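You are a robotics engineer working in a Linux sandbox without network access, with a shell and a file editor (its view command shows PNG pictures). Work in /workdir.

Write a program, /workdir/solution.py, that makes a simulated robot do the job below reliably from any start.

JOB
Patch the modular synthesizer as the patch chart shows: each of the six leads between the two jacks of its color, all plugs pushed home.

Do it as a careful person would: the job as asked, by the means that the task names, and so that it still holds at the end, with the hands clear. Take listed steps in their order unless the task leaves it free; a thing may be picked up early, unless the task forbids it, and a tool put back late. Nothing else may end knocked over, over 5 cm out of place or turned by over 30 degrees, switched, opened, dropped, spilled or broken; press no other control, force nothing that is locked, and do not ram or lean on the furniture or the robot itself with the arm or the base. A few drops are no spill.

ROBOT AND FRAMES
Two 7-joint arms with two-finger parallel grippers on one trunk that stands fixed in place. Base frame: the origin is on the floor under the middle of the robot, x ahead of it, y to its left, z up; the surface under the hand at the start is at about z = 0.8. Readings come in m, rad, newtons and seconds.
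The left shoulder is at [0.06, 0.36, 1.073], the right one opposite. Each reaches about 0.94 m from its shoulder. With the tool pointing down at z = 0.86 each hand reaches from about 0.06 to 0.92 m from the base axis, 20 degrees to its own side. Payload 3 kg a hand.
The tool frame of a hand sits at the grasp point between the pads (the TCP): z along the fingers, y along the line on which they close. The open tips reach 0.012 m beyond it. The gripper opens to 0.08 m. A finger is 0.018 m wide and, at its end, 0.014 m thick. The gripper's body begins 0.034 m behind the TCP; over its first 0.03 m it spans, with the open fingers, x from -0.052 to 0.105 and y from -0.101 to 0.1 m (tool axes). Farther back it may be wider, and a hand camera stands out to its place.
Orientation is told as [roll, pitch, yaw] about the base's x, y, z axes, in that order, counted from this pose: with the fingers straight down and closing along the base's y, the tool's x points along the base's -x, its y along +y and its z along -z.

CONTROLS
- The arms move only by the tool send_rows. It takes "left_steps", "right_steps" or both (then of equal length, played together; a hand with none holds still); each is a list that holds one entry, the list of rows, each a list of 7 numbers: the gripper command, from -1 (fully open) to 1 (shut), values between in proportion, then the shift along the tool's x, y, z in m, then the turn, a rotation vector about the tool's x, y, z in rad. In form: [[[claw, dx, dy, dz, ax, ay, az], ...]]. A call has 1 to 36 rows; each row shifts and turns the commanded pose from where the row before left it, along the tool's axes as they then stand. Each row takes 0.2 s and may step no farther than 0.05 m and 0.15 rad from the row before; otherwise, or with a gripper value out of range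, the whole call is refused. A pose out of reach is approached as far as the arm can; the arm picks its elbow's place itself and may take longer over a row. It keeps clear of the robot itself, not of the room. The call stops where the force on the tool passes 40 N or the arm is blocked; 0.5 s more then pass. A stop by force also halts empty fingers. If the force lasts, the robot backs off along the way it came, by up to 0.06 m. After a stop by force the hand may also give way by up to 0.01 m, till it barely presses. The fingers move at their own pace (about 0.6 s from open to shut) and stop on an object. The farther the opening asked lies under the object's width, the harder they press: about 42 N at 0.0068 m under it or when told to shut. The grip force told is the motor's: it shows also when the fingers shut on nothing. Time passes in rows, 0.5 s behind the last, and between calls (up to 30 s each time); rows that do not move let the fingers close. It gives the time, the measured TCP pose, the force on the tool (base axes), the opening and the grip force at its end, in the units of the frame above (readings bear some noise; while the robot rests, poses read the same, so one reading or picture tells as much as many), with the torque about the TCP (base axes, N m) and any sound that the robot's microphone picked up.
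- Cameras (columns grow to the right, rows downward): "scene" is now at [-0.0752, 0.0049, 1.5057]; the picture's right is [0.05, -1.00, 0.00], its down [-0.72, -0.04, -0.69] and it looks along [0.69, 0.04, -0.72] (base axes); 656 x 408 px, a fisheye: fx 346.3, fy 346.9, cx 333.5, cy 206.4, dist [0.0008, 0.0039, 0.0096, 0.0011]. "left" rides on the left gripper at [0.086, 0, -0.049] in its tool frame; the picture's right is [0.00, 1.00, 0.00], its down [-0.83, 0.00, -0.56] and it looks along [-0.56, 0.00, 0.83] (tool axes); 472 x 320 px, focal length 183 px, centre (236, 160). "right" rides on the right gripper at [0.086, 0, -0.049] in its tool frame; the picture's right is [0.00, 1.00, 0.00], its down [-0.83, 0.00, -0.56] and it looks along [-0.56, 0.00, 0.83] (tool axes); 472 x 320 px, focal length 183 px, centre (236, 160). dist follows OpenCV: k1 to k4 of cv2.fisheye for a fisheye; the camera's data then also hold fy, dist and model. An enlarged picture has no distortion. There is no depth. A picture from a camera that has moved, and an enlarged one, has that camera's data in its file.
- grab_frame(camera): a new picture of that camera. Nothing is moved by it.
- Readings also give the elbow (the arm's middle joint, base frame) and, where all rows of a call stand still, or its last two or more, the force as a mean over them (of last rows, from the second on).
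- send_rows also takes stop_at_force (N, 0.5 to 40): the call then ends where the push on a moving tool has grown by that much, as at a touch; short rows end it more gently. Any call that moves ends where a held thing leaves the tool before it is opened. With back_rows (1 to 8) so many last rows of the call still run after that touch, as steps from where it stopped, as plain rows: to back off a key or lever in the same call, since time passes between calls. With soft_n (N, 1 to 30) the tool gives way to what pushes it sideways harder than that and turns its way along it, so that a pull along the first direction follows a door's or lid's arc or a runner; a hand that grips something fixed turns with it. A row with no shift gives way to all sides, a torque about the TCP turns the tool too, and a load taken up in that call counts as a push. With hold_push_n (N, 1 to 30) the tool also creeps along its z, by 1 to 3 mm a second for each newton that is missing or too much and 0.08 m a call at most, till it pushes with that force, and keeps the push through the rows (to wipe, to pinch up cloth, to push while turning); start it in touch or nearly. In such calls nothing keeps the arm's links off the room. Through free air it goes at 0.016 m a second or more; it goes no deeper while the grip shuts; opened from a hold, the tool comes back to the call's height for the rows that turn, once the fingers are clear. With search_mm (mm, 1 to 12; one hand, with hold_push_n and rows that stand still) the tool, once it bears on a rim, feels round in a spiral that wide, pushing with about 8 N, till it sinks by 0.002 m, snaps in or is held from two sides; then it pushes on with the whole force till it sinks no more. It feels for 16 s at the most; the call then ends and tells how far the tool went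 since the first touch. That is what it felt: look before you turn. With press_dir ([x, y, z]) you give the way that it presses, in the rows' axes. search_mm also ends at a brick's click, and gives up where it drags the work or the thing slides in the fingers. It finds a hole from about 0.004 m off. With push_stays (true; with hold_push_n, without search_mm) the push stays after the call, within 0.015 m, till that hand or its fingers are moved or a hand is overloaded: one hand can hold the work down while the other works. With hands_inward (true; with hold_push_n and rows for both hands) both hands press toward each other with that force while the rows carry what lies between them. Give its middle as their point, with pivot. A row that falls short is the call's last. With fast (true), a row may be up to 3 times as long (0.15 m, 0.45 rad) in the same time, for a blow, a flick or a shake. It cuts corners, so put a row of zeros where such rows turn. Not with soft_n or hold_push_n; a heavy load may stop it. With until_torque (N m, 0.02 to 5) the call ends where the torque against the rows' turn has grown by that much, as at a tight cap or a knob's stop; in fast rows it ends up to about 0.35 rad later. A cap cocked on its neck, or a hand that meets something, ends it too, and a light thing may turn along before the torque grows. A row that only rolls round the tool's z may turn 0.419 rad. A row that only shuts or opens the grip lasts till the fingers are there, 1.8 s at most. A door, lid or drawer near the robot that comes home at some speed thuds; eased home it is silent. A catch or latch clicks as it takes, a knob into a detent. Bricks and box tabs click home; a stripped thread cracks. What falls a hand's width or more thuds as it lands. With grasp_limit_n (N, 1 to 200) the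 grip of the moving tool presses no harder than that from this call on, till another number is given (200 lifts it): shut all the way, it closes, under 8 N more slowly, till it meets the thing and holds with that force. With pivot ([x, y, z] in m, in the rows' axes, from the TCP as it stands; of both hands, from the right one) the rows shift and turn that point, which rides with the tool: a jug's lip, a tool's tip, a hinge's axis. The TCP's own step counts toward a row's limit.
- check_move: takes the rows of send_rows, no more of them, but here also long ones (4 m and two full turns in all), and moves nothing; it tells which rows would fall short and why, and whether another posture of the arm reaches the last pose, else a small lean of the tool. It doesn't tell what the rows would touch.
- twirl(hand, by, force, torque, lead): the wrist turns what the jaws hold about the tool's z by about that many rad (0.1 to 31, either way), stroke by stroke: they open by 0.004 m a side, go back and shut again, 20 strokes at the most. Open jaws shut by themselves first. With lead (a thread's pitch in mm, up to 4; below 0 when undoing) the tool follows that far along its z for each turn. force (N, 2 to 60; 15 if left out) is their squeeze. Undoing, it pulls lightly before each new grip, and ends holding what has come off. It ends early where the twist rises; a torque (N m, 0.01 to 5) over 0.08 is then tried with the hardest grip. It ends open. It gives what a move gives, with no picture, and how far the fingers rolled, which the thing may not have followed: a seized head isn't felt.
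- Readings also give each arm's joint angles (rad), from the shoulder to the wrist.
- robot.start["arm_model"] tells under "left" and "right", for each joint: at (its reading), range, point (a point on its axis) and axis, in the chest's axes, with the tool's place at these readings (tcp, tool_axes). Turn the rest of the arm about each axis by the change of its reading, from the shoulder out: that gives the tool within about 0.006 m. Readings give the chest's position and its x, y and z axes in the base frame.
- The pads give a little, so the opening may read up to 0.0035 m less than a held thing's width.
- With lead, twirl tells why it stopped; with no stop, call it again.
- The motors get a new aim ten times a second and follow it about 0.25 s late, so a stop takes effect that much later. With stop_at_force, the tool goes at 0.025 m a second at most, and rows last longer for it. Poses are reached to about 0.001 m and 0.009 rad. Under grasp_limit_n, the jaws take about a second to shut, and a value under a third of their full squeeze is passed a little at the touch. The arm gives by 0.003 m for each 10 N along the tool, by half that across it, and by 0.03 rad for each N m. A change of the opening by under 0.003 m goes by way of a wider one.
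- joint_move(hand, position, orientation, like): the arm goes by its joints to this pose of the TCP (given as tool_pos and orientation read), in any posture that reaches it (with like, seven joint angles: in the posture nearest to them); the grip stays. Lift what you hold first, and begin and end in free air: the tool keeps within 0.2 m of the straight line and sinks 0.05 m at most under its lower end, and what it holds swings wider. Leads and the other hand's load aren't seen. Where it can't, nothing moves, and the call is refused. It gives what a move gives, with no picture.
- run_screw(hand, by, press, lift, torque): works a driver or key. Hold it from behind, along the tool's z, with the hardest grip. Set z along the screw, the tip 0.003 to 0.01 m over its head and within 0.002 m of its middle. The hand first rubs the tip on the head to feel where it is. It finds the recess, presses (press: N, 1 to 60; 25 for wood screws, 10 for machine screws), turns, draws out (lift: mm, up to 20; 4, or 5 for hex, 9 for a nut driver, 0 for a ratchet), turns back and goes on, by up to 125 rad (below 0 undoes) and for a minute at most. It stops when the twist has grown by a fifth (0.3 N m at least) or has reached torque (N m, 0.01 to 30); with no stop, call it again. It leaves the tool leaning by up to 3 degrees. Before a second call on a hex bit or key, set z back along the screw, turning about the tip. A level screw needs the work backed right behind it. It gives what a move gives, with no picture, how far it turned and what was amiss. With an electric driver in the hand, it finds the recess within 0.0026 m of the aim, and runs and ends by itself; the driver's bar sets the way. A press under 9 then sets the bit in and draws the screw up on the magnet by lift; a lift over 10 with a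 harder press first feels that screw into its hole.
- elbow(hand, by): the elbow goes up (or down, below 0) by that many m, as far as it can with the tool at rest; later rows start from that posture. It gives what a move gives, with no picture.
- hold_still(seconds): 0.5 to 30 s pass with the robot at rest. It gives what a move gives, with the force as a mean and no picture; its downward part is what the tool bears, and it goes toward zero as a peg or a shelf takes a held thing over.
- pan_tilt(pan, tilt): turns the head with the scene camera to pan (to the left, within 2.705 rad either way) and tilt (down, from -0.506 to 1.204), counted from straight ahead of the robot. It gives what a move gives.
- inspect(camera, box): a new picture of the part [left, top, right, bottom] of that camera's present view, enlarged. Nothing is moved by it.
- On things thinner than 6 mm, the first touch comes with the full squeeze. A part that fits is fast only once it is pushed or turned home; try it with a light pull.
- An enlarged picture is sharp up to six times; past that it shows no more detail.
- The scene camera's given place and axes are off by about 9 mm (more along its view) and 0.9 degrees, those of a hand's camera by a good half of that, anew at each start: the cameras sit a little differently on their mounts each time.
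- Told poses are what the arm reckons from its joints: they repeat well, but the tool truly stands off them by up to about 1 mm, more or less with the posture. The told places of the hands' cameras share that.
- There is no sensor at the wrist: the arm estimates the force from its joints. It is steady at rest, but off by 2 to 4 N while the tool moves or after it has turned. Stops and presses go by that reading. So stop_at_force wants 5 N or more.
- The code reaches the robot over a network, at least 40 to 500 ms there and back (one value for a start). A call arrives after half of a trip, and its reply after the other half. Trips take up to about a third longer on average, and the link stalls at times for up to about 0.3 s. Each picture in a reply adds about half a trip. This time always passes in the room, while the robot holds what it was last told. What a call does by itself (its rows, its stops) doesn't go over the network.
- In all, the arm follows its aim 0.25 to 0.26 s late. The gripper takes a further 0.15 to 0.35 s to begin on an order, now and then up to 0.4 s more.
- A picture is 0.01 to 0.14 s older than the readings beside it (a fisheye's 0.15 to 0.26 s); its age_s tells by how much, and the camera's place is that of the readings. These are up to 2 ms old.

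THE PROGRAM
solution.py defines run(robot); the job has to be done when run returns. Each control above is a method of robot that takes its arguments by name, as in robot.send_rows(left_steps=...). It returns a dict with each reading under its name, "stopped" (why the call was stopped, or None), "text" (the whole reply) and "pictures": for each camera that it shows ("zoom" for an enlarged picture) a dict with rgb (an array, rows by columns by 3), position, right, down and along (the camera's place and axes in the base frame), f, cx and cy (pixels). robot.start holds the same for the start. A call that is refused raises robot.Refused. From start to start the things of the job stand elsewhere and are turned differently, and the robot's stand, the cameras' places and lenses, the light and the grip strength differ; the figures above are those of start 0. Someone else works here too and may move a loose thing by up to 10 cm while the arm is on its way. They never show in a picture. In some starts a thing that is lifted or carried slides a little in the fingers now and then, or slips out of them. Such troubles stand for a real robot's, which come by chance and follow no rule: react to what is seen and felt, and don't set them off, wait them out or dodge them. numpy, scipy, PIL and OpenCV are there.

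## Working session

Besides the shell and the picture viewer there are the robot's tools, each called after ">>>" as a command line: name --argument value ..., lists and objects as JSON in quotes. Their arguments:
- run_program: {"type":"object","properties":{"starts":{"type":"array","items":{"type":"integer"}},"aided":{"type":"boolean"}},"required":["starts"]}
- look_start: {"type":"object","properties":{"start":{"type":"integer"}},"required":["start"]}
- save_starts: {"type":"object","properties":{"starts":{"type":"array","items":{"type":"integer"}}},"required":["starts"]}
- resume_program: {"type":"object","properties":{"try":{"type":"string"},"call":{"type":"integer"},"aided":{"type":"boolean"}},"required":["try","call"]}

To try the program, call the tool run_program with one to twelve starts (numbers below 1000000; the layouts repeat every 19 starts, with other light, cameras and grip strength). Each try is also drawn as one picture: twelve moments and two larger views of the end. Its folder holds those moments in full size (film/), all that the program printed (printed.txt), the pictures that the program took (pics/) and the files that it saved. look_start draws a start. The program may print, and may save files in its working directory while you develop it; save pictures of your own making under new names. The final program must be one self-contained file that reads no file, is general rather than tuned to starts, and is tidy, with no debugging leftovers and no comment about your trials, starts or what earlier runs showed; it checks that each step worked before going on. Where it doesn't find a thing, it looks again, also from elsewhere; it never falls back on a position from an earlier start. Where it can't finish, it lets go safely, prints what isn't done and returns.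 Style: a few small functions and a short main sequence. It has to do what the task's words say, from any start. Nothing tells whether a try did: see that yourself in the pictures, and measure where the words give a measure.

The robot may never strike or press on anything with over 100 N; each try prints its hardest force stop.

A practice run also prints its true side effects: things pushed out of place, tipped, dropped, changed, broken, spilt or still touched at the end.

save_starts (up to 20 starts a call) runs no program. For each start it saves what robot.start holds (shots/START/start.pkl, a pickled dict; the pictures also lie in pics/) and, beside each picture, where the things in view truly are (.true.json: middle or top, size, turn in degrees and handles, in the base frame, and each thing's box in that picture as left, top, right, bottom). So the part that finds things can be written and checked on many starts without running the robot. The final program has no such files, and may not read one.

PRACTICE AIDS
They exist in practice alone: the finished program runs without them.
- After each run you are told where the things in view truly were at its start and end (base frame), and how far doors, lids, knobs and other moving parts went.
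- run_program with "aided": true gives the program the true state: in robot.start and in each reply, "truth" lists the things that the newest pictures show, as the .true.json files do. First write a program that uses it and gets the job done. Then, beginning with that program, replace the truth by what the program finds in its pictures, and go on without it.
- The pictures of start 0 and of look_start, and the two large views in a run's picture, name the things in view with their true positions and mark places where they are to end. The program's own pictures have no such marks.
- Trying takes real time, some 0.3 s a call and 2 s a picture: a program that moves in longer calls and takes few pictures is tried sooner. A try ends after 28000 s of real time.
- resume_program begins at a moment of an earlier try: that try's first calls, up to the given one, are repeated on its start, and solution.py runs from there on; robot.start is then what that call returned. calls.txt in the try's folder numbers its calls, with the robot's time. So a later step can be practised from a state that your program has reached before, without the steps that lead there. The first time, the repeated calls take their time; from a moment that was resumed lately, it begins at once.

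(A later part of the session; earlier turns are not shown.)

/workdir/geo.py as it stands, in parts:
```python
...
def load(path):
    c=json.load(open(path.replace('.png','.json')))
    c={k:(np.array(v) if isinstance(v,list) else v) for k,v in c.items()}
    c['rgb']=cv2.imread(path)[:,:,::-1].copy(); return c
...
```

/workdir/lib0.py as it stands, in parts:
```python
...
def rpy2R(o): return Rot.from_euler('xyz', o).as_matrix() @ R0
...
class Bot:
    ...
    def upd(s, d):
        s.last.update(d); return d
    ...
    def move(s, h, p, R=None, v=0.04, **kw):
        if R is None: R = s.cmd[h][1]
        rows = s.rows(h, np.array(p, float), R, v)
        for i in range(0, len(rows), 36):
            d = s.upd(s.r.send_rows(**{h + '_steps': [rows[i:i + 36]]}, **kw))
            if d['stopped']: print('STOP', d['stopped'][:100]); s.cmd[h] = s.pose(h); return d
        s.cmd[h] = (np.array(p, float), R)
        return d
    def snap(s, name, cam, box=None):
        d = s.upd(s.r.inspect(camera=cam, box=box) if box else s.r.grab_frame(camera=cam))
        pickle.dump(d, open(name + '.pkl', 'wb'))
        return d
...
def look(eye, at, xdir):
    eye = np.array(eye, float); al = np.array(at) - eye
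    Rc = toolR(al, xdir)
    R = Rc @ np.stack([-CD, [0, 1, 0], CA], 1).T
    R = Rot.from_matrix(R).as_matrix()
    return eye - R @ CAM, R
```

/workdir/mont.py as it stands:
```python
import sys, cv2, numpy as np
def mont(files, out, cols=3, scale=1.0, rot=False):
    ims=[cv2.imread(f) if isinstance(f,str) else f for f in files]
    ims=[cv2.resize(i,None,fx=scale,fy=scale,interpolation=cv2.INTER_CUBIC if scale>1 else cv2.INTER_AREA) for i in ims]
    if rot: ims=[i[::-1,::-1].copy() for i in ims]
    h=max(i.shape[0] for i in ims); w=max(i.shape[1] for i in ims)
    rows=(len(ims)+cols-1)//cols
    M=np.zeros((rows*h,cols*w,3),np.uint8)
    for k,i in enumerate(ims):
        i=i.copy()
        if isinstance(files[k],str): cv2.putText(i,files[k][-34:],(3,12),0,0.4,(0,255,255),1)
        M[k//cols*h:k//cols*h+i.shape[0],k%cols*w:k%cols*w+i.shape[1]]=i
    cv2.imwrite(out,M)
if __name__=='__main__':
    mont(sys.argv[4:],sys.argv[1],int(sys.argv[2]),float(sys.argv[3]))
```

>>> run_program --starts '[0,2,6,13,17,15]' --aided true

```text
start 0: the program crashed; ended at 8 s after 10 calls; force stops 0; side effects: none; picture: runs/007_start0/film.png
truly, at the start (base frame, m): green patch lead middle [0.599, 0.134, 0.803]; green plug middle [0.587, 0.273, 0.806], turned -177.0 degrees; green plug middle [0.6, -0.006, 0.806], turned -177.0 degrees; orange patch lead middle [0.628, 0.136, 0.803]; orange plug middle [0.617, 0.275, 0.806], turned -177.0 degrees; orange plug middle [0.63, -0.003, 0.806], turned -177.0 degrees; red patch lead middle [0.664, 0.124, 0.803]; red plug middle [0.65, 0.263, 0.806], turned -176.0 degrees; red plug middle [0.667, -0.016, 0.806], turned -176.0 degrees; purple patch lead middle [0.712, 0.122, 0.803]; purple plug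 middle [0.705, 0.261, 0.806], turned -179.0 degrees; purple plug middle [0.709, -0.018, 0.806], turned -179.0 degrees; yellow patch lead middle [0.752, 0.129, 0.803]; yellow plug middle [0.754, 0.268, 0.806], turned 177.0 degrees; yellow plug middle [0.74, -0.01, 0.806], turned 177.0 degrees; blue patch lead middle [0.817, 0.161, 0.803]
truly, at the end (base frame, m): green patch lead middle [0.599, 0.134, 0.803]; green plug middle [0.587, 0.273, 0.806], turned -177.0 degrees; green plug middle [0.6, -0.006, 0.806], turned -177.0 degrees; orange patch lead middle [0.628, 0.136, 0.803]; orange plug middle [0.617, 0.275, 0.806], turned -177.0 degrees; orange plug middle [0.63, -0.003, 0.806], turned -177.0 degrees; red patch lead middle [0.664, 0.124, 0.803]; red plug middle [0.65, 0.263, 0.806], turned -176.0 degrees; red plug middle [0.667, -0.016, 0.806], turned -176.0 degrees; purple patch lead middle [0.712, 0.122, 0.803]; purple plug middle [0.705, 0.261, 0.806], turned -179.0 degrees; purple plug middle [0.709, -0.018, 0.806], turned -179.0 degrees; yellow patch lead middle [0.752, 0.129, 0.803]; yellow plug middle [0.754, 0.268, 0.806], turned 177.0 degrees; yellow plug middle [0.74, -0.01, 0.806], turned 177.0 degrees; blue patch lead middle [0.817, 0.161, 0.803]
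1.4 right [0.6608, -0.2503, 1.0419] [0.0, 0.386, 0.0] F [1.2, 0.0, -1.4] gap 0.0801 0.1 q [0.133, 0.469, 0.035, 1.443, 0.047, 1.609, 0.161] []
4.4 left [0.6683, 0.0958, 1.0491] [-0.065, 0.297, -0.019] F [-0.9, 1.5, -0.5] gap 0.0801 0.0 q [0.222, 0.567, 0.194, 1.295, 0.066, 1.541, 0.379] []
[]
Traceback (most recent call last):
  File "solution.py", line 66, in run
    c = np.array(S[0]['centre']) + [-0.02, 0, 0.015]
                 ~^^^
IndexError: list index out of range

start 2: the program crashed; ended at 8 s after 10 calls; force stops 0; side effects: none; picture: runs/007_start2/film.png
truly, at the start (base frame, m): green patch lead middle [0.555, 0.186, 0.803]; green plug middle [0.547, 0.325, 0.806], turned -179.0 degrees; green plug middle [0.553, 0.046, 0.806], turned -179.0 degrees; orange patch lead middle [0.593, 0.179, 0.803]; orange plug middle [0.588, 0.318, 0.806], turned 180.0 degrees; orange plug middle [0.588, 0.039, 0.806], turned 180.0 degrees; red patch lead middle [0.629, 0.185, 0.803]; red plug middle [0.624, 0.324, 0.806], turned 180.0 degrees; red plug middle [0.624, 0.045, 0.806], turned 180.0 degrees; purple patch lead middle [0.665, 0.179, 0.803]; purple plug middle [0.66, 0.318, 0.806], turned 180.0 degrees; purple plug middle [0.66, 0.039, 0.806], turned 180.0 degrees; yellow patch lead middle [0.696, 0.16, 0.803]; yellow plug middle [0.694, 0.299, 0.806], turned 179.0 degrees; yellow plug middle [0.688, 0.02, 0.806], turned 179.0 degrees; blue patch lead middle [0.752, 0.22, 0.803]
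truly, at the end (base frame, m): green patch lead middle [0.555, 0.186, 0.803]; green plug middle [0.547, 0.325, 0.806], turned -179.0 degrees; green plug middle [0.553, 0.046, 0.806], turned -179.0 degrees; orange patch lead middle [0.593, 0.179, 0.803]; orange plug middle [0.588, 0.318, 0.806], turned 180.0 degrees; orange plug middle [0.588, 0.039, 0.806], turned 180.0 degrees; red patch lead middle [0.629, 0.185, 0.803]; red plug middle [0.624, 0.324, 0.806], turned 180.0 degrees; red plug middle [0.624, 0.045, 0.806], turned 180.0 degrees; purple patch lead middle [0.665, 0.179, 0.803]; purple plug middle [0.66, 0.318, 0.806], turned 180.0 degrees; purple plug middle [0.66, 0.039, 0.806], turned 180.0 degrees; yellow patch lead middle [0.696, 0.16, 0.803]; yellow plug middle [0.694, 0.299, 0.806], turned 179.0 degrees; yellow plug middle [0.688, 0.02, 0.806], turned 179.0 degrees; blue patch lead middle [0.752, 0.22, 0.803]
1.6 right [0.6605, -0.2497, 1.0427] [0.002, 0.384, 0.002] F [-0.1, 0.1, -1.1] gap 0.0799 0.1 q [0.147, 0.466, 0.016, 1.447, 0.056, 1.607, 0.154] []
4.6 left [0.6682, 0.0948, 1.0486] [-0.065, 0.295, -0.018] F [0.2, 2.4, 0.4] gap 0.0799 0.0 q [0.227, 0.567, 0.188, 1.293, 0.068, 1.538, 0.38] []
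[]
Traceback (most recent call last):
  File "solution.py", line 66, in run
    c = np.array(S[0]['centre']) + [-0.02, 0, 0.015]
                 ~^^^
IndexError: list index out of range

start 6: the program crashed; ended at 6 s after 10 calls; force stops 0; side effects: none; picture: runs/007_start6/film.png
truly, at the start (base frame, m): green patch lead middle [0.635, -0.05, 0.803]; green plug middle [0.634, 0.089, 0.806], turned 178.0 degrees; green plug middle [0.625, -0.189, 0.806], turned 178.0 degrees; orange patch lead middle [0.691, -0.044, 0.803]; orange plug middle [0.691, 0.096, 0.806], turned 178.0 degrees; orange plug middle [0.68, -0.183, 0.806], turned 178.0 degrees; red patch lead middle [0.731, -0.038, 0.803]; red plug middle [0.722, 0.102, 0.806], turned -178.0 degrees; red plug middle [0.73, -0.177, 0.806], turned -178.0 degrees; purple patch lead middle [0.765, 0.004, 0.803]; purple plug middle [0.762, 0.144, 0.806], turned 179.0 degrees; purple plug middle [0.759, -0.135, 0.806], turned 179.0 degrees; yellow patch lead middle [0.8, -0.028, 0.803]; yellow plug middle [0.798, 0.112, 0.806], turned 179.0 degrees; yellow plug middle [0.792, -0.167, 0.806], turned 179.0 degrees; blue patch lead middle [0.86, 0.002, 0.803]
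truly, at the end (base frame, m): green patch lead middle [0.635, -0.05, 0.803]; green plug middle [0.634, 0.089, 0.806], turned 178.0 degrees; green plug middle [0.625, -0.189, 0.806], turned 178.0 degrees; orange patch lead middle [0.691, -0.044, 0.803]; orange plug middle [0.691, 0.096, 0.806], turned 178.0 degrees; orange plug middle [0.68, -0.183, 0.806], turned 178.0 degrees; red patch lead middle [0.731, -0.038, 0.803]; red plug middle [0.722, 0.102, 0.806], turned -178.0 degrees; red plug middle [0.73, -0.177, 0.806], turned -178.0 degrees; purple patch lead middle [0.765, 0.004, 0.803]; purple plug middle [0.762, 0.144, 0.806], turned 179.0 degrees; purple plug middle [0.759, -0.135, 0.806], turned 179.0 degrees; yellow patch lead middle [0.8, -0.028, 0.803]; yellow plug middle [0.798, 0.112, 0.806], turned 179.0 degrees; yellow plug middle [0.792, -0.167, 0.806], turned 179.0 degrees; blue patch lead middle [0.86, 0.002, 0.803]
1.4 right [0.661, -0.2494, 1.0427] [0.0, 0.384, -0.002] F [3.5, -2.3, 1.8] gap 0.0801 0.1 q [0.124, 0.471, 0.047, 1.442, 0.044, 1.609, 0.166] []
3.3 left [0.6676, 0.096, 1.049] [-0.063, 0.297, -0.014] F [-2.9, -0.9, -0.9] gap 0.0801 0.1 q [0.26, 0.564, 0.141, 1.295, 0.091, 1.541, 0.37] []
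[]
Traceback (most recent call last):
  File "solution.py", line 66, in run
    c = np.array(S[0]['centre']) + [-0.02, 0, 0.015]
                 ~^^^
IndexError: list index out of range

start 13: the program crashed; ended at 12 s after 10 calls; force stops 0; side effects: none; picture: runs/007_start13/film.png
truly, at the start (base frame, m): green patch lead middle [0.537, 0.001, 0.803]; green plug middle [0.535, 0.14, 0.806], turned 179.0 degrees; green plug middle [0.529, -0.139, 0.806], turned 179.0 degrees; orange patch lead middle [0.575, 0.02, 0.803]; orange plug middle [0.575, 0.16, 0.806], turned 178.0 degrees; orange plug middle [0.565, -0.119, 0.806], turned 178.0 degrees; red patch lead middle [0.62, 0.05, 0.803]; red plug middle [0.622, 0.189, 0.806], turned 177.0 degrees; red plug middle [0.608, -0.089, 0.806], turned 177.0 degrees; purple patch lead middle [0.665, 0.044, 0.803]; purple plug middle [0.658, 0.184, 0.806], turned -180.0 degrees; purple plug middle [0.661, -0.095, 0.806], turned -180.0 degrees; yellow patch lead middle [0.698, 0.036, 0.803]; yellow plug middle [0.696, 0.175, 0.806], turned 179.0 degrees; yellow plug middle [0.69, -0.103, 0.806], turned 179.0 degrees; blue patch lead middle [0.739, 0.047, 0.803]
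truly, at the end (base frame, m): green patch lead middle [0.537, 0.001, 0.803]; green plug middle [0.535, 0.14, 0.806], turned 179.0 degrees; green plug middle [0.529, -0.139, 0.806], turned 179.0 degrees; orange patch lead middle [0.575, 0.02, 0.803]; orange plug middle [0.575, 0.16, 0.806], turned 178.0 degrees; orange plug middle [0.565, -0.119, 0.806], turned 178.0 degrees; red patch lead middle [0.62, 0.05, 0.803]; red plug middle [0.622, 0.189, 0.806], turned 177.0 degrees; red plug middle [0.608, -0.089, 0.806], turned 177.0 degrees; purple patch lead middle [0.665, 0.044, 0.803]; purple plug middle [0.658, 0.184, 0.806], turned -180.0 degrees; purple plug middle [0.661, -0.095, 0.806], turned -180.0 degrees; yellow patch lead middle [0.698, 0.036, 0.803]; yellow plug middle [0.696, 0.175, 0.806], turned 179.0 degrees; yellow plug middle [0.69, -0.103, 0.806], turned 179.0 degrees; blue patch lead middle [0.739, 0.047, 0.803]
1.7 right [0.6617, -0.249, 1.0419] [0.0, 0.384, 0.007] F [-0.7, -0.3, 0.8] gap 0.08 0.0 q [0.136, 0.471, 0.031, 1.442, 0.047, 1.609, 0.155] []
4.4 left [0.668, 0.0958, 1.049] [-0.066, 0.295, -0.023] F [-0.9, -0.2, 0.1] gap 0.08 0.1 q [0.293, 0.562, 0.093, 1.295, 0.113, 1.541, 0.347] []
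[]
Traceback (most recent call last):
  File "solution.py", line 66, in run
    c = np.array(S[0]['centre']) + [-0.02, 0, 0.015]
                 ~^^^
IndexError: list index out of range

start 17: the program crashed; ended at 12 s after 10 calls; force stops 0; side effects: none; picture: runs/007_start17/film.png
truly, at the start (base frame, m): green patch lead middle [0.653, 0.015, 0.803]; green plug middle [0.649, 0.155, 0.806], turned 180.0 degrees; green plug middle [0.647, -0.124, 0.806], turned 180.0 degrees; orange patch lead middle [0.69, -0.049, 0.803]; orange plug middle [0.68, 0.09, 0.806], turned -178.0 degrees; orange plug middle [0.689, -0.189, 0.806], turned -178.0 degrees; red patch lead middle [0.725, -0.03, 0.803]; red plug middle [0.715, 0.109, 0.806], turned -178.0 degrees; red plug middle [0.726, -0.169, 0.806], turned -178.0 degrees; purple patch lead middle [0.765, -0.012, 0.803]; purple plug middle [0.763, 0.128, 0.806], turned 179.0 degrees; purple plug middle [0.756, -0.151, 0.806], turned 179.0 degrees; yellow patch lead middle [0.801, -0.015, 0.803]; yellow plug middle [0.796, 0.124, 0.806], turned -180.0 degrees; yellow plug middle [0.796, -0.154, 0.806], turned 180.0 degrees; blue patch lead middle [0.837, -0.021, 0.803]
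truly, at the end (base frame, m): green patch lead middle [0.653, 0.015, 0.803]; green plug middle [0.649, 0.155, 0.806], turned 180.0 degrees; green plug middle [0.647, -0.124, 0.806], turned 180.0 degrees; orange patch lead middle [0.69, -0.049, 0.803]; orange plug middle [0.68, 0.09, 0.806], turned -178.0 degrees; orange plug middle [0.689, -0.189, 0.806], turned -178.0 degrees; red patch lead middle [0.725, -0.03, 0.803]; red plug middle [0.715, 0.109, 0.806], turned -178.0 degrees; red plug middle [0.726, -0.169, 0.806], turned -178.0 degrees; purple patch lead middle [0.765, -0.012, 0.803]; purple plug middle [0.763, 0.128, 0.806], turned 179.0 degrees; purple plug middle [0.756, -0.151, 0.806], turned 179.0 degrees; yellow patch lead middle [0.801, -0.015, 0.803]; yellow plug middle [0.796, 0.124, 0.806], turned -180.0 degrees; yellow plug middle [0.796, -0.154, 0.806], turned 180.0 degrees; blue patch lead middle [0.837, -0.021, 0.803]
1.7 right [0.661, -0.2504, 1.0431] [-0.002, 0.382, -0.003] F [-0.3, -0.1, 0.7] gap 0.08 0.2 q [0.129, 0.468, 0.04, 1.445, 0.044, 1.606, 0.164] []
4.9 left [0.6685, 0.0957, 1.0485] [-0.067, 0.29, -0.019] F [0.2, 0.5, 1.7] gap 0.08 0.0 q [0.248, 0.559, 0.155, 1.306, 0.084, 1.529, 0.368] []
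[]
Traceback (most recent call last):
  File "solution.py", line 66, in run
    c = np.array(S[0]['centre']) + [-0.02, 0, 0.015]
                 ~^^^
IndexError: list index out of range

start 15: the program crashed; ended at 7 s after 10 calls; force stops 0; side effects: none; picture: runs/007_start15/film.png
truly, at the start (base frame, m): green patch lead middle [0.546, 0.117, 0.803]; green plug middle [0.553, 0.256, 0.806], turned 175.0 degrees; green plug middle [0.528, -0.022, 0.806], turned 175.0 degrees; orange patch lead middle [0.593, 0.113, 0.803]; orange plug middle [0.584, 0.252, 0.806], turned -178.0 degrees; orange plug middle [0.592, -0.027, 0.806], turned -178.0 degrees; red patch lead middle [0.631, 0.08, 0.803]; red plug middle [0.63, 0.22, 0.806], turned 178.0 degrees; red plug middle [0.622, -0.059, 0.806], turned 178.0 degrees; purple patch lead middle [0.671, 0.07, 0.803]; purple plug middle [0.664, 0.21, 0.806], turned -179.0 degrees; purple plug middle [0.668, -0.069, 0.806], turned -179.0 degrees; yellow patch lead middle [0.701, 0.085, 0.803]; yellow plug middle [0.696, 0.224, 0.806], turned 180.0 degrees; yellow plug middle [0.696, -0.055, 0.806], turned 180.0 degrees; blue patch lead middle [0.763, 0.106, 0.803]
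truly, at the end (base frame, m): green patch lead middle [0.546, 0.117, 0.803]; green plug middle [0.553, 0.256, 0.806], turned 175.0 degrees; green plug middle [0.528, -0.022, 0.806], turned 175.0 degrees; orange patch lead middle [0.593, 0.113, 0.803]; orange plug middle [0.584, 0.252, 0.806], turned -178.0 degrees; orange plug middle [0.592, -0.027, 0.806], turned -178.0 degrees; red patch lead middle [0.631, 0.08, 0.803]; red plug middle [0.63, 0.22, 0.806], turned 178.0 degrees; red plug middle [0.622, -0.059, 0.806], turned 178.0 degrees; purple patch lead middle [0.671, 0.07, 0.803]; purple plug middle [0.664, 0.21, 0.806], turned -179.0 degrees; purple plug middle [0.668, -0.069, 0.806], turned -179.0 degrees; yellow patch lead middle [0.701, 0.085, 0.803]; yellow plug middle [0.696, 0.224, 0.806], turned 180.0 degrees; yellow plug middle [0.696, -0.055, 0.806], turned 180.0 degrees; blue patch lead middle [0.763, 0.106, 0.803]
1.6 right [0.6607, -0.2505, 1.0427] [-0.002, 0.386, 0.002] F [-2.7, 0.9, 1.0] gap 0.08 0.1 q [0.173, 0.471, -0.016, 1.442, 0.065, 1.613, 0.145] []
3.9 left [0.6675, 0.0958, 1.0489] [-0.064, 0.293, -0.014] F [-0.3, 0.8, -1.1] gap 0.08 0.2 q [0.236, 0.56, 0.173, 1.304, 0.077, 1.534, 0.377] []
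[]
Traceback (most recent call last):
  File "solution.py", line 66, in run
    c = np.array(S[0]['centre']) + [-0.02, 0, 0.015]
                 ~^^^
IndexError: list index out of range
```

```bash
cd /workdir; ls runs; grep -h "synth\|chart" runs/00[7-9]*/printed.txt runs/01*/printed.txt | cut -c1-420
```

```text
002_start1
003_start0
004_start0
005_start0
006_start0
007_start0
007_start13
007_start15
007_start17
007_start2
007_start6grep: runs/01*/printed.txt: No such file or directory
```

```bash
cd /workdir; python3 - <<'E'
import pickle
from mont import mont
ims=[]
for s in [0,2,6,13]:
    for n in ['r_over','l_over','r_fing','l_fing']:
        d=pickle.load(open(f'runs/007_start{s}/{n}.pkl','rb')); ims.append(list(d['pictures'].values())[0]['rgb'][:,:,::-1])
mont(ims,'my/a.png',4,1,True)
E
```

```text
(no output)
```

View /workdir/my/a.png

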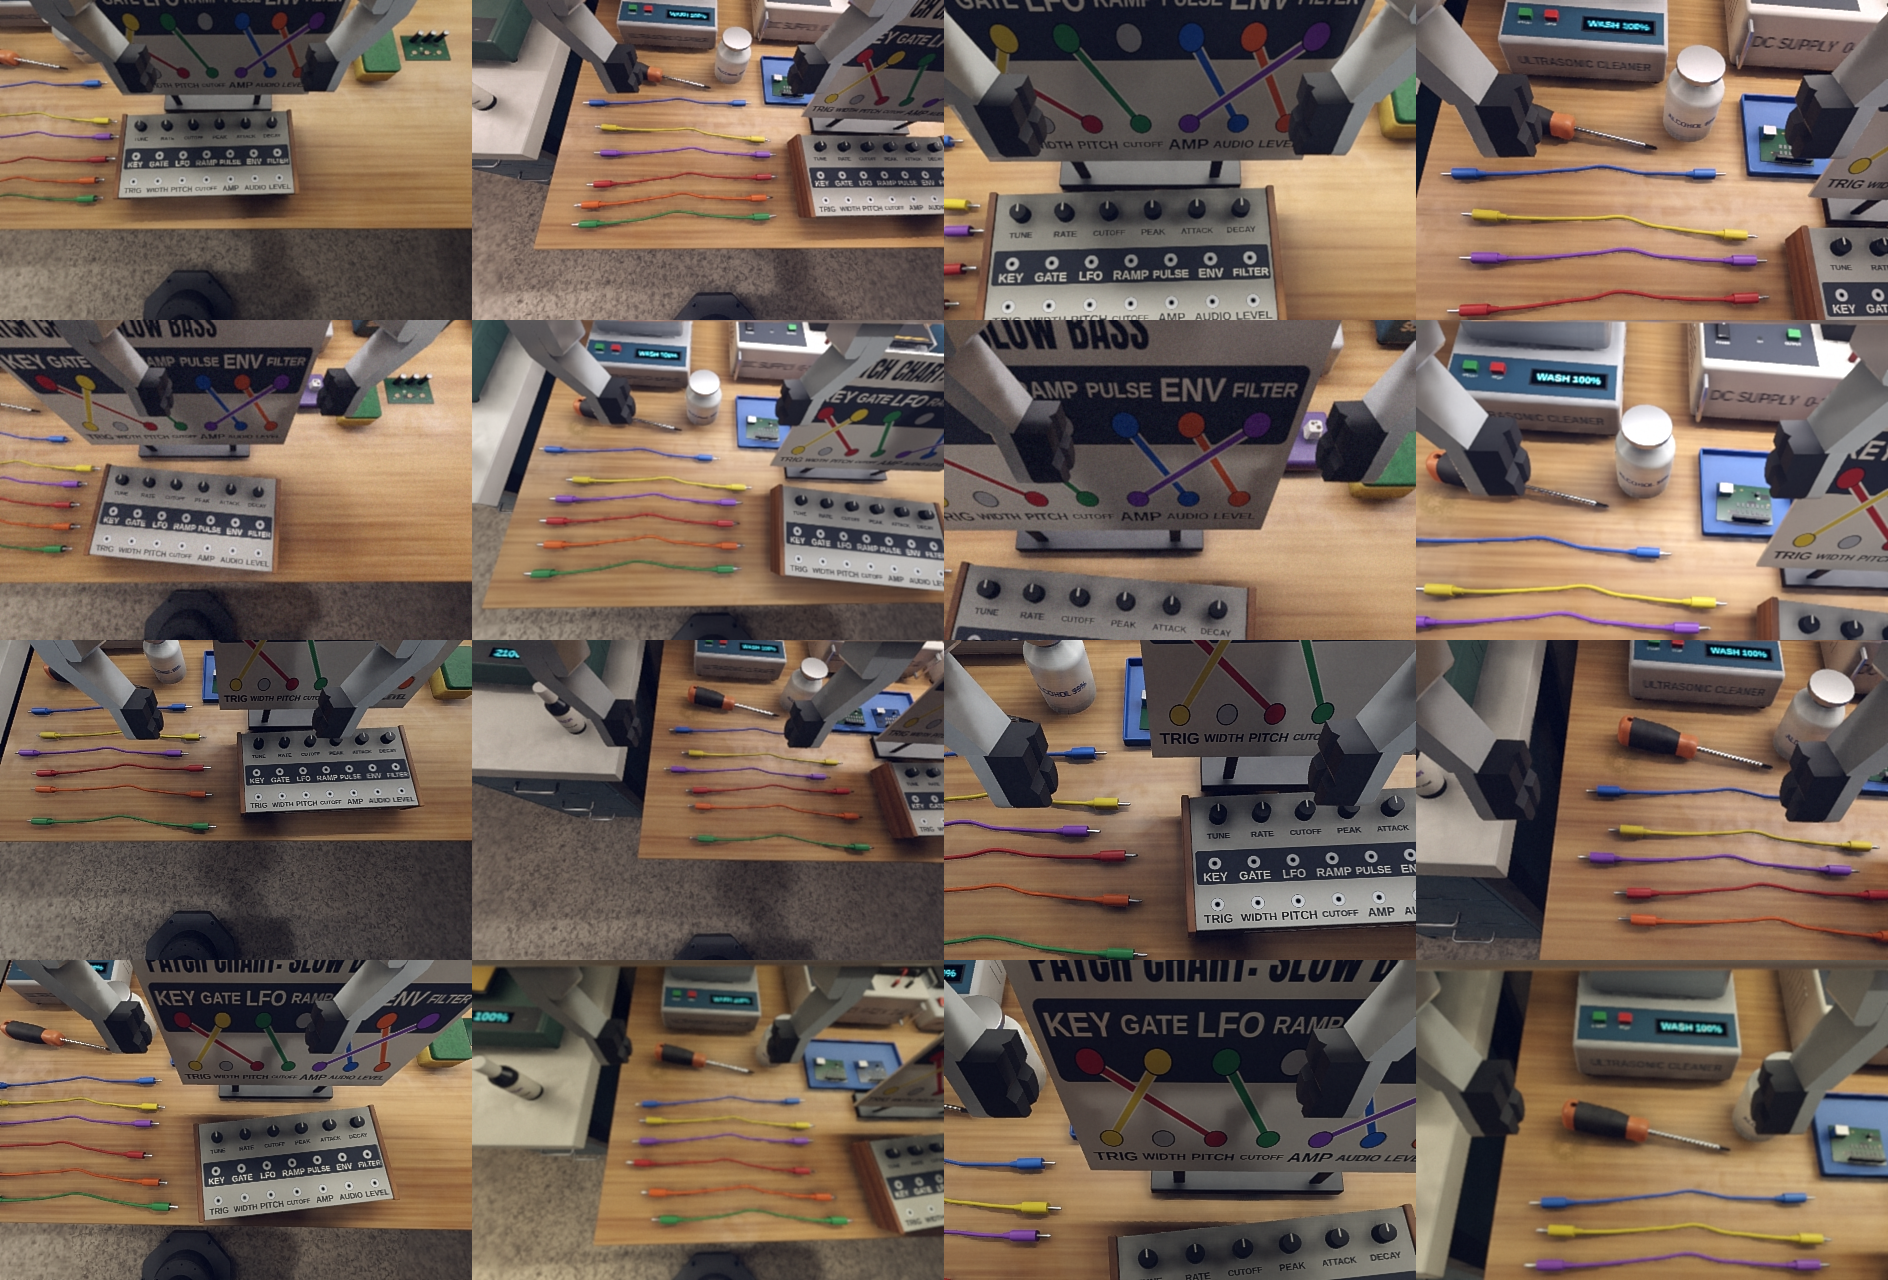

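```bash
cd /workdir; cat > vis.py <<'E'
import numpy as np, cv2, pickle, glob
from scipy.spatial.transform import Rotation as Rot
from scipy.optimize import least_squares
from lib0 import rpy2R
np.set_printoptions(precision=4,suppress=True,linewidth=170)
class View:
    def __init__(s, pic, mount=np.zeros(6)):
        s.pic=pic
        s.rgb=np.asarray(pic['rgb']); s.f=pic['f']; s.c=np.array([pic['cx'],pic['cy']])-0.5
        R=Rot.from_matrix(np.stack([pic['right'],pic['down'],pic['along']],1)).as_matrix()
        s.R=R@Rot.from_rotvec(mount[3:]).as_matrix(); s.p=np.asarray(pic['position'])+R@mount[:3]
    def project(s,P):
        q=(np.asarray(P)-s.p)@s.R
        return s.c+s.f*q[...,:2]/np.maximum(q[...,2:],1e-3)
    def ray(s,uv):
        q=(np.asarray(uv,float)-s.c)/s.f
        d=np.concatenate([q,np.ones_like(q[...,:1])],-1)@s.R.T
        return d/np.linalg.norm(d,axis=-1,keepdims=True)
    def onz(s,uv,z):
        d=s.ray(uv); return s.p+d*(z-s.p[2])/d[...,2:]
    def sample(s,P,img=None):
        uv=s.project(P).astype(np.float32)
        return cv2.remap(s.rgb if img is None else img,uv[...,0],uv[...,1],cv2.INTER_LINEAR)
def ld(path):
    d=pickle.load(open(path,'rb')); v=View(list(d['pictures'].values())[0]); v.d=d; return v
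def rz(a): return Rot.from_euler('z',a).as_matrix()
def grid(c,yaw,hu,hv,step):
    u=np.arange(-round(hu/step),round(hu/step)+1)[::-1]*step; v=np.arange(-round(hv/step),round(hv/step)+1)[::-1]*step
    U,V=np.meshgrid(u,v,indexing='ij')
    return np.stack([U,V,0*U],-1)@rz(yaw).T+c
E
python3 - <<'E'
from vis import *
for h in ['right','left']:
    o=[]
    for f in sorted(glob.glob(f'runs/007*/{h[0]}_*.pkl')):
        v=ld(f); R=rpy2R(v.d[h+'_orientation']); o.append([*(R.T@(v.p-v.d[h+'_tool_pos'])),*(R.T@v.R[:,2]),*(R.T@v.R[:,0]),v.f])
    o=np.array(o); print(o.mean(0)[:9]*1000,o.std(0)[:9]*1000); print(o[:,9])
for n in ['r_over','r_fing','r_over2','r_x']:
    v=ld(f'runs/007_start2/{n}.pkl'); print(v.p,v.R[:,2],v.d['right_tool_pos'],v.d['right_orientation'],v.f,v.c,v.rgb.shape)
v=ld('runs/007_start0/r_over2.pkl')
im=v.sample(grid([0.648,-0.2045,0.8407],0.025,0.1,0.16,0.00025))
cv2.imwrite('my/a.png',im[:,:,::-1])
E
```

```text
Traceback (most recent call last):
  File "<stdin>", line 5, in <module>
KeyError: 'right_orientation'
```

View /workdir/my/a.png

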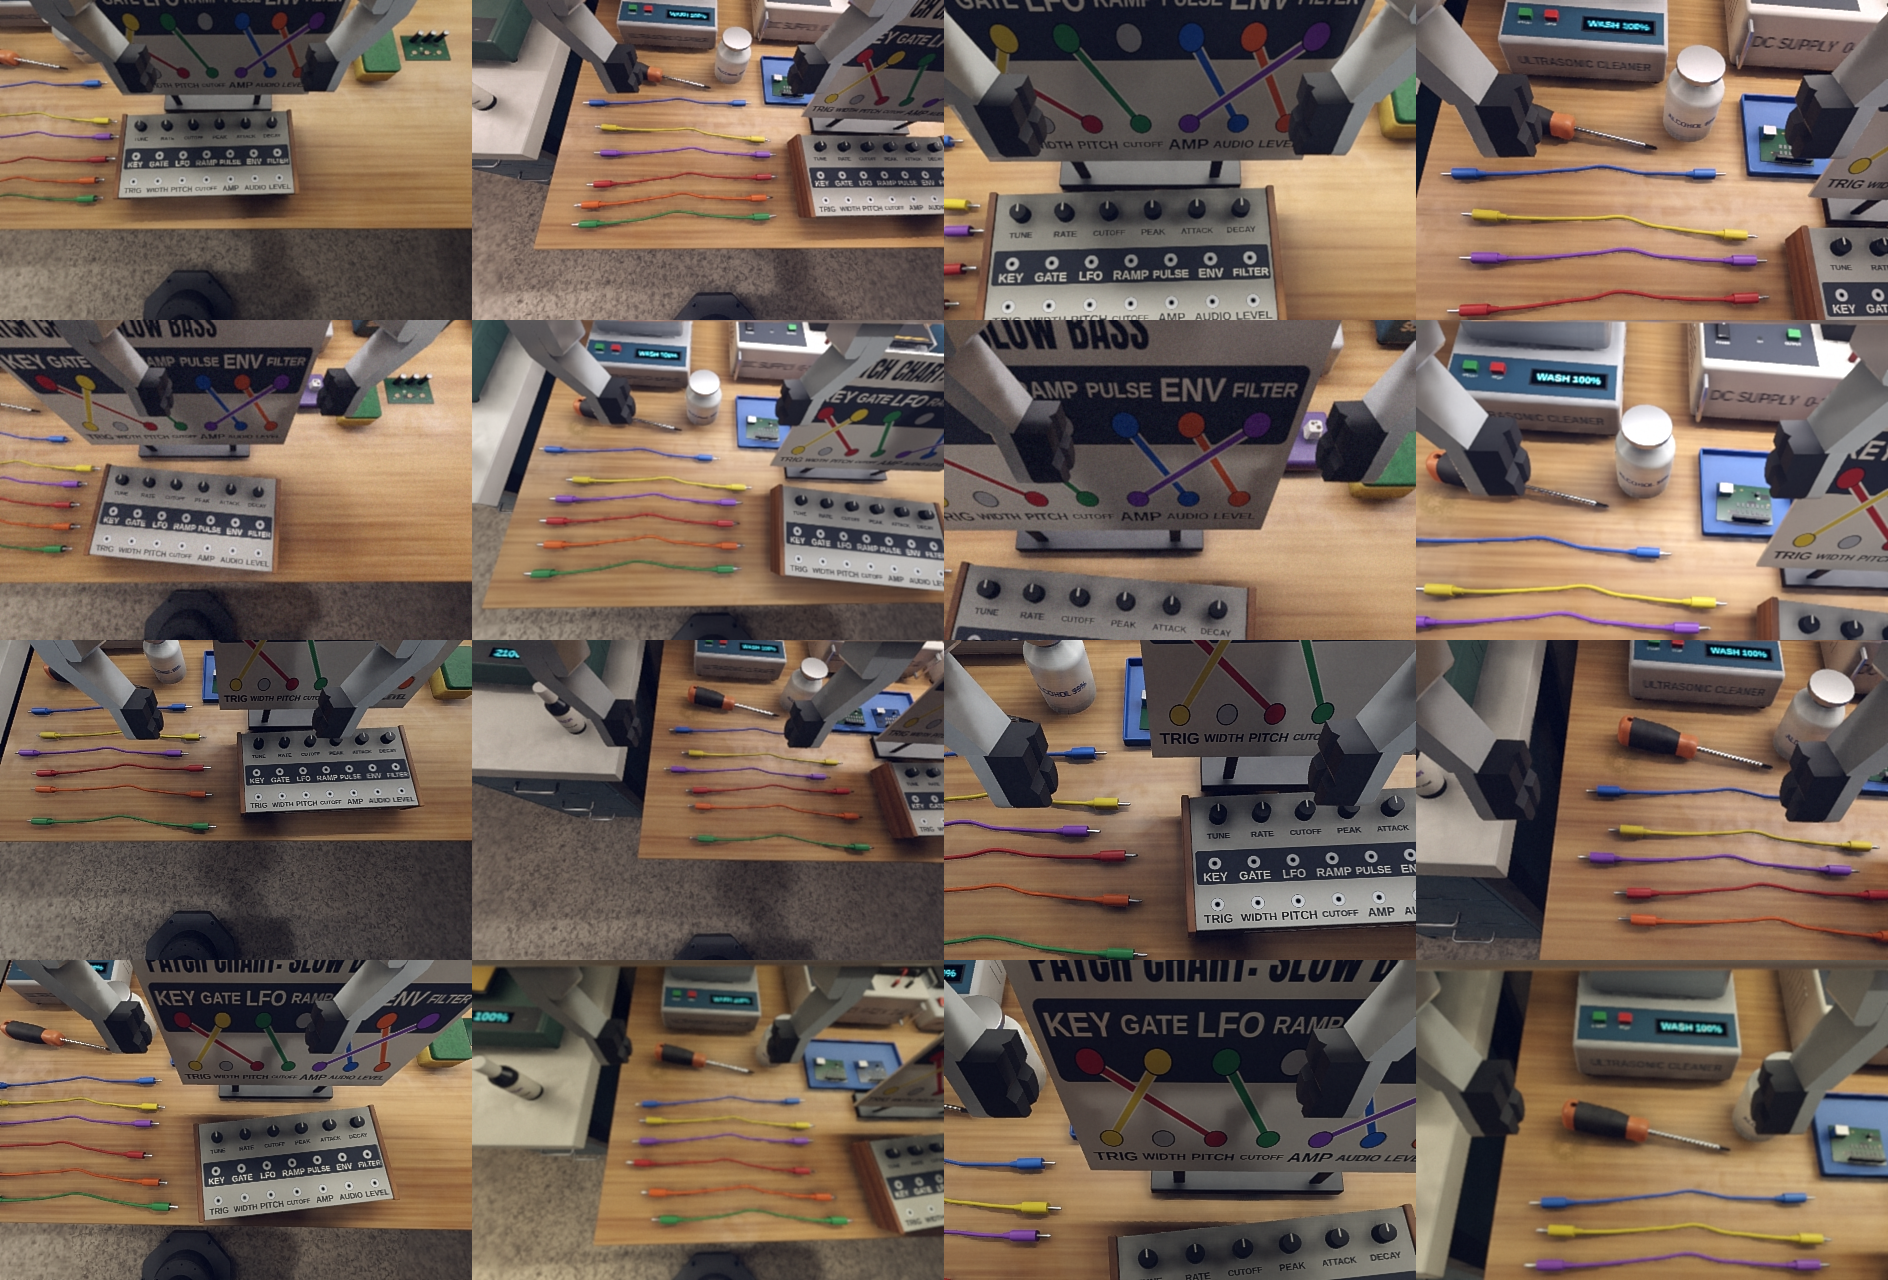

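```bash
cd /workdir; rm my/a.png; sed -i "s/pickle.dump(d, open/pickle.dump(dict(s.last), open/" lib0.py; python3 - <<'E'
from vis import *
for h in ['right','left']:
    o=[]
    for s in range(19):
        d=pickle.load(open(f'shots/{s}/start.pkl','rb')); v=View(d['pictures'][h]); R=rpy2R(d[h+'_orientation']); o.append([*(R.T@(v.p-d[h+'_tool_pos'])),*(R.T@v.R[:,2]),*(R.T@v.R[:,0]),v.f,*v.c])
    o=np.array(o); print(o.mean(0)[:9]*1000,o.std(0)[:9]*1000); print(o[:,9],o[:,10:].std(0))
for n in ['r_over','r_fing','r_over2','r_x']:
    v=ld(f'runs/007_start2/{n}.pkl'); print(v.p,v.R[:,2],v.f,v.c,v.rgb.shape,list(v.d))
v=ld('runs/007_start0/r_over2.pkl')
im=v.sample(grid([0.648,-0.2045,0.8407],0.025,0.1,0.16,0.0004))
cv2.imwrite('my/a.png',im[:,:,::-1])
E
```

```text
[  86.1343   -0.2343  -48.5345 -562.0091   -0.2921  827.1301   -0.2052  999.9993    0.2141] [0.856  0.7997 0.1406 0.8289 0.7096 0.5638 0.8973 0.0005 0.7271]
[183. 183. 183. 183. 183. 183. 183. 183. 183. 183. 183. 183. 183. 183. 183. 183. 183. 183. 183.] [0. 0.]
[  85.819    -0.0872  -48.6913 -562.062    -0.2366  827.0942   -0.1893  999.999     0.158 ] [0.7623 0.778  0.6728 0.744  0.8029 0.5059 1.07   0.0009 0.863 ]
[183. 183. 183. 183. 183. 183. 183. 183. 183. 183. 183. 183. 183. 183. 183. 183. 183. 183. 183.] [0. 0.]
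[ 0.5994 -0.2487  1.1194] [ 0.2134  0.0005 -0.977 ] 183.0 [235.5 159.5] (320, 472, 3) ['stopped', 'text', 'taken', 'truth', 'pictures']
[ 0.5994 -0.2481  1.1195] [ 0.2142 -0.0004 -0.9768] 308.2 [235.5  50. ] (320, 472, 3) ['stopped', 'text', '1.68 times; it has an f, cx and cy of its own', 'truth', 'pictures']
[ 0.5997 -0.2478  1.1192] [ 0.2141 -0.0004 -0.9768] 365.9 [235.5 159.5] (320, 472, 3) ['stopped', 'text', '2.00 times; it has an f, cx and cy of its own', 'truth', 'pictures']
[ 0.5997 -0.2481  1.1192] [ 0.2143 -0.0004 -0.9768] 975.8 [235.5 159.5] (320, 472, 3) ['stopped', 'text', '5.33 times; it has an f, cx and cy of its own', 'truth', 'pictures']
```

View /workdir/my/a.png

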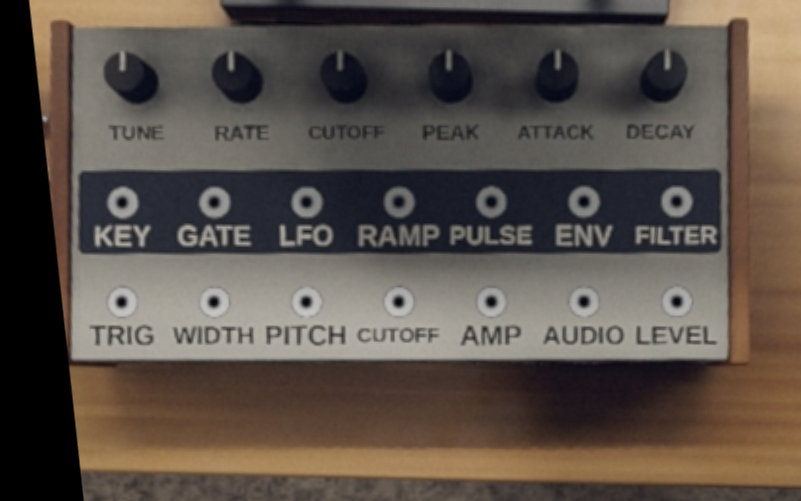

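```bash
cd /workdir; cat > syn.py <<'E'
JACKS = np.array([[u, 0.037 * (3 - k), 0.0] for u in (0.02, -0.02) for k in range(7)])
KNOBS = np.array([[0.069, 0.042 * (2.5 - k), 0.0] for k in range(6)])
def panel_print(P):
    u, v = P[..., 0], P[..., 1]
    img = np.where((u > -0.001) & (u < 0.032) & (abs(v) < 0.128), 0.2, 0.8)
    jack = np.linalg.norm(P[..., None, :2] - JACKS[:, :2], axis=-1).min(-1)
    knob = np.linalg.norm(P[..., None, :2] - KNOBS[:, :2], axis=-1).min(-1)
    img[jack < 0.006] = 0.9
    img[(jack < 0.0021) | (knob < 0.009)] = 0.15
    return img.astype(np.float32)
def contrast(img, fine, coarse):
    g = np.log(img + 0.05)
    return cv2.GaussianBlur(g, (0, 0), fine) - cv2.GaussianBlur(g, (0, 0), coarse)
def gray(view): return view.rgb.astype(np.float32).mean(2) / 255
def find_panel(view, centre, reach, yaws, step=0.002):
    tp = grid(np.zeros(3), 0, 0.09, 0.13, step / 4)
    t = cv2.GaussianBlur(panel_print(tp), (0, 0), 2)[::4, ::4]
    t = contrast(t, 0.7, 0.012 / step)[:round(0.132 / step)]
    best = (-1, None, None)
    for yaw in yaws:
        P = grid(centre, yaw, 0.09 + reach[0], 0.13 + reach[1], step)
        m = cv2.matchTemplate(contrast(view.sample(P, gray(view)), 0.7, 0.012 / step), t, cv2.TM_CCOEFF_NORMED)
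        i, j = np.unravel_index(m.argmax(), m.shape)
        if m[i, j] > best[0]: best = (m[i, j], P[i + round(0.09 / step), j + round(0.13 / step)], yaw)
    return best
def peak(m):
    i, j = np.unravel_index(m[1:-1, 1:-1].argmax(), (m.shape[0] - 2, m.shape[1] - 2)); i += 1; j += 1
    sub = lambda a, b, c: np.clip((a - c) / (2 * min(a - 2 * b + c, -1e-9)), -1, 1)
    return m[i, j], np.array([i + sub(*m[i - 1:i + 2, j]), j + sub(*m[i, j - 1:j + 2])])
def find_jacks(view, centre, yaw, reach=0.006, step=0.0003):
    out = {}
    g = gray(view)
    for k, jack in enumerate(JACKS):
        t = cv2.GaussianBlur(panel_print(grid(jack, 0, 0.0075, 0.0075, step)), (0, 0), 1.5)
        c = centre + rz(yaw) @ jack
        m = cv2.matchTemplate(view.sample(grid(c, yaw, 0.0075 + reach, 0.0075 + reach, step), g), t, cv2.TM_CCOEFF_NORMED)
        s, ij = peak(m)
        off = ((np.array(m.shape) - 1) / 2 - ij) * step
        if s > 0.6: out[k] = (view.project(c + rz(yaw) @ [*off, 0]), s)
    return out
E
cat syn.py >> vis.py
python3 - <<'E'
from vis import *
import time
for s in [0,2,6,13,15,17]:
    v=ld(f'runs/007_start{s}/r_over.pkl'); t=time.time()
    r=find_panel(v,np.array([0.65,-0.25,0.84]),(0.2,0.3),np.radians(np.arange(-20,21,2))); j=find_jacks(v,r[1],r[2])
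    print(s,r,len(j),min(x[1] for x in j.values()),time.time()-t)
E
(cat lib0.py; grep -v "from lib0" vis.py; cat - ) > solution.py <<'E'
def run(robot):
    b = Bot(robot)
    b.move('right', *look([0.55, -0.25, 1.15], [0.64, -0.25, 0.84], [-1, 0, 0]))
    d = b.snap('r_over', 'right')
    s, c, yaw = find_panel(View(d['pictures']['right']), np.array([0.65,-0.25,0.84]),(0.2,0.3),np.radians(np.arange(-20,21,2)))
    pickle.dump((c, yaw), open('synth.pk', 'wb'))
    for i, (e, x) in enumerate([([-0.06, 0, 0.24], [-1, 0, 0]), ([-0.07, 0.1, 0.24], [-1, 0.7, 0]), ([-0.07, 0.05, 0.29], [0, 1, 0]), ([-0.07, -0.1, 0.24], [-1, -0.7, 0]), ([-0.07, -0.05, 0.29], [0, -1, 0]), ([-0.17, 0, 0.18], [-1, 0, 0])]):
        b.move('right', *look(c + e, c, x))
        b.upd(robot.hold_still(seconds=0.5))
        b.snap('r_%d' % i, 'right', [118, 80, 354, 240] if i not in (2, 4) else [96, 65, 376, 255])
    b.move('right', c + [-0.02, 0, 0.08], rpy2R([0, 0, 0])); b.upd(robot.hold_still(seconds=0.5))
    b.snap('r_6', 'right')
    b.move('right', *look(c + [-0.17, 0, 0.2], c + [0.15, 0, 0.08], [-1, 0, 0]))
    d = b.snap('r_chart', 'right', [96, 65, 376, 255])
    b.move('right', [0.3, -0.45, 1.1], rpy2R([0, 0.5, 0])); b.upd(robot.hold_still(seconds=0.5))
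    b.snap('r_fing', 'right', [96, 130, 376, 320])
    b.snap('r_finga', 'right', [100, 215, 179, 268]); b.snap('r_fingb', 'right', [293, 215, 372, 268])
    for i, (e, x) in enumerate([([-0.15, 0.2, 0.25], [-1, 1, 0]), ([-0.07, 0.27, 0.25], [0, 1, 0]), ([-0.25, 0.1, 0.25], [-1, 0.3, 0]), ([-0.15, 0.22, 0.25], [-1, -0.5, 0])]):
        b.move('left', *look(c + e, c, x)); b.upd(robot.hold_still(seconds=0.5))
        b.snap('l_%d' % i, 'left', [158, 107, 314, 213])
    b.move('left', *look(c + [-0.05, 0.33, 0.28], c + [0.04, 0.33, -0.04], [-1, 0, 0])); b.upd(robot.hold_still(seconds=0.5))
    b.snap('l_over', 'left'); b.snap('l_over2', 'left', [96, 65, 376, 255])
    b.snap('l_fing', 'left', [96, 130, 376, 320])
    b.snap('l_finga', 'left', [100, 215, 179, 268]); b.snap('l_fingb', 'left', [293, 215, 372, 268])
E
```

```text
0 (np.float32(0.7112443), array([ 0.6464, -0.2041,  0.84  ]), np.float64(0.03490658503988659)) 14 0.8280435 0.9447517395019531
2 (np.float32(0.72374874), array([ 0.5817, -0.1724,  0.84  ]), np.float64(-0.10471975511965978)) 14 0.9254822 0.6198909282684326
6 (np.float32(0.70260835), array([ 0.6911, -0.3967,  0.84  ]), np.float64(0.03490658503988659)) 14 0.9087342 0.6292896270751953
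13 (np.float32(0.6686699), array([ 0.5744, -0.3344,  0.84  ]), np.float64(0.10471975511965978)) 14 0.900322 0.6076960563659668
15 (np.float32(0.68311256), array([ 0.5849, -0.2635,  0.84  ]), np.float64(-0.06981317007977318)) 14 0.9314167 0.5488712787628174
17 (np.float32(0.7498771), array([ 0.677, -0.395,  0.84 ]), np.float64(-0.03490658503988659)) 14 0.9193006 0.46921396255493164
```

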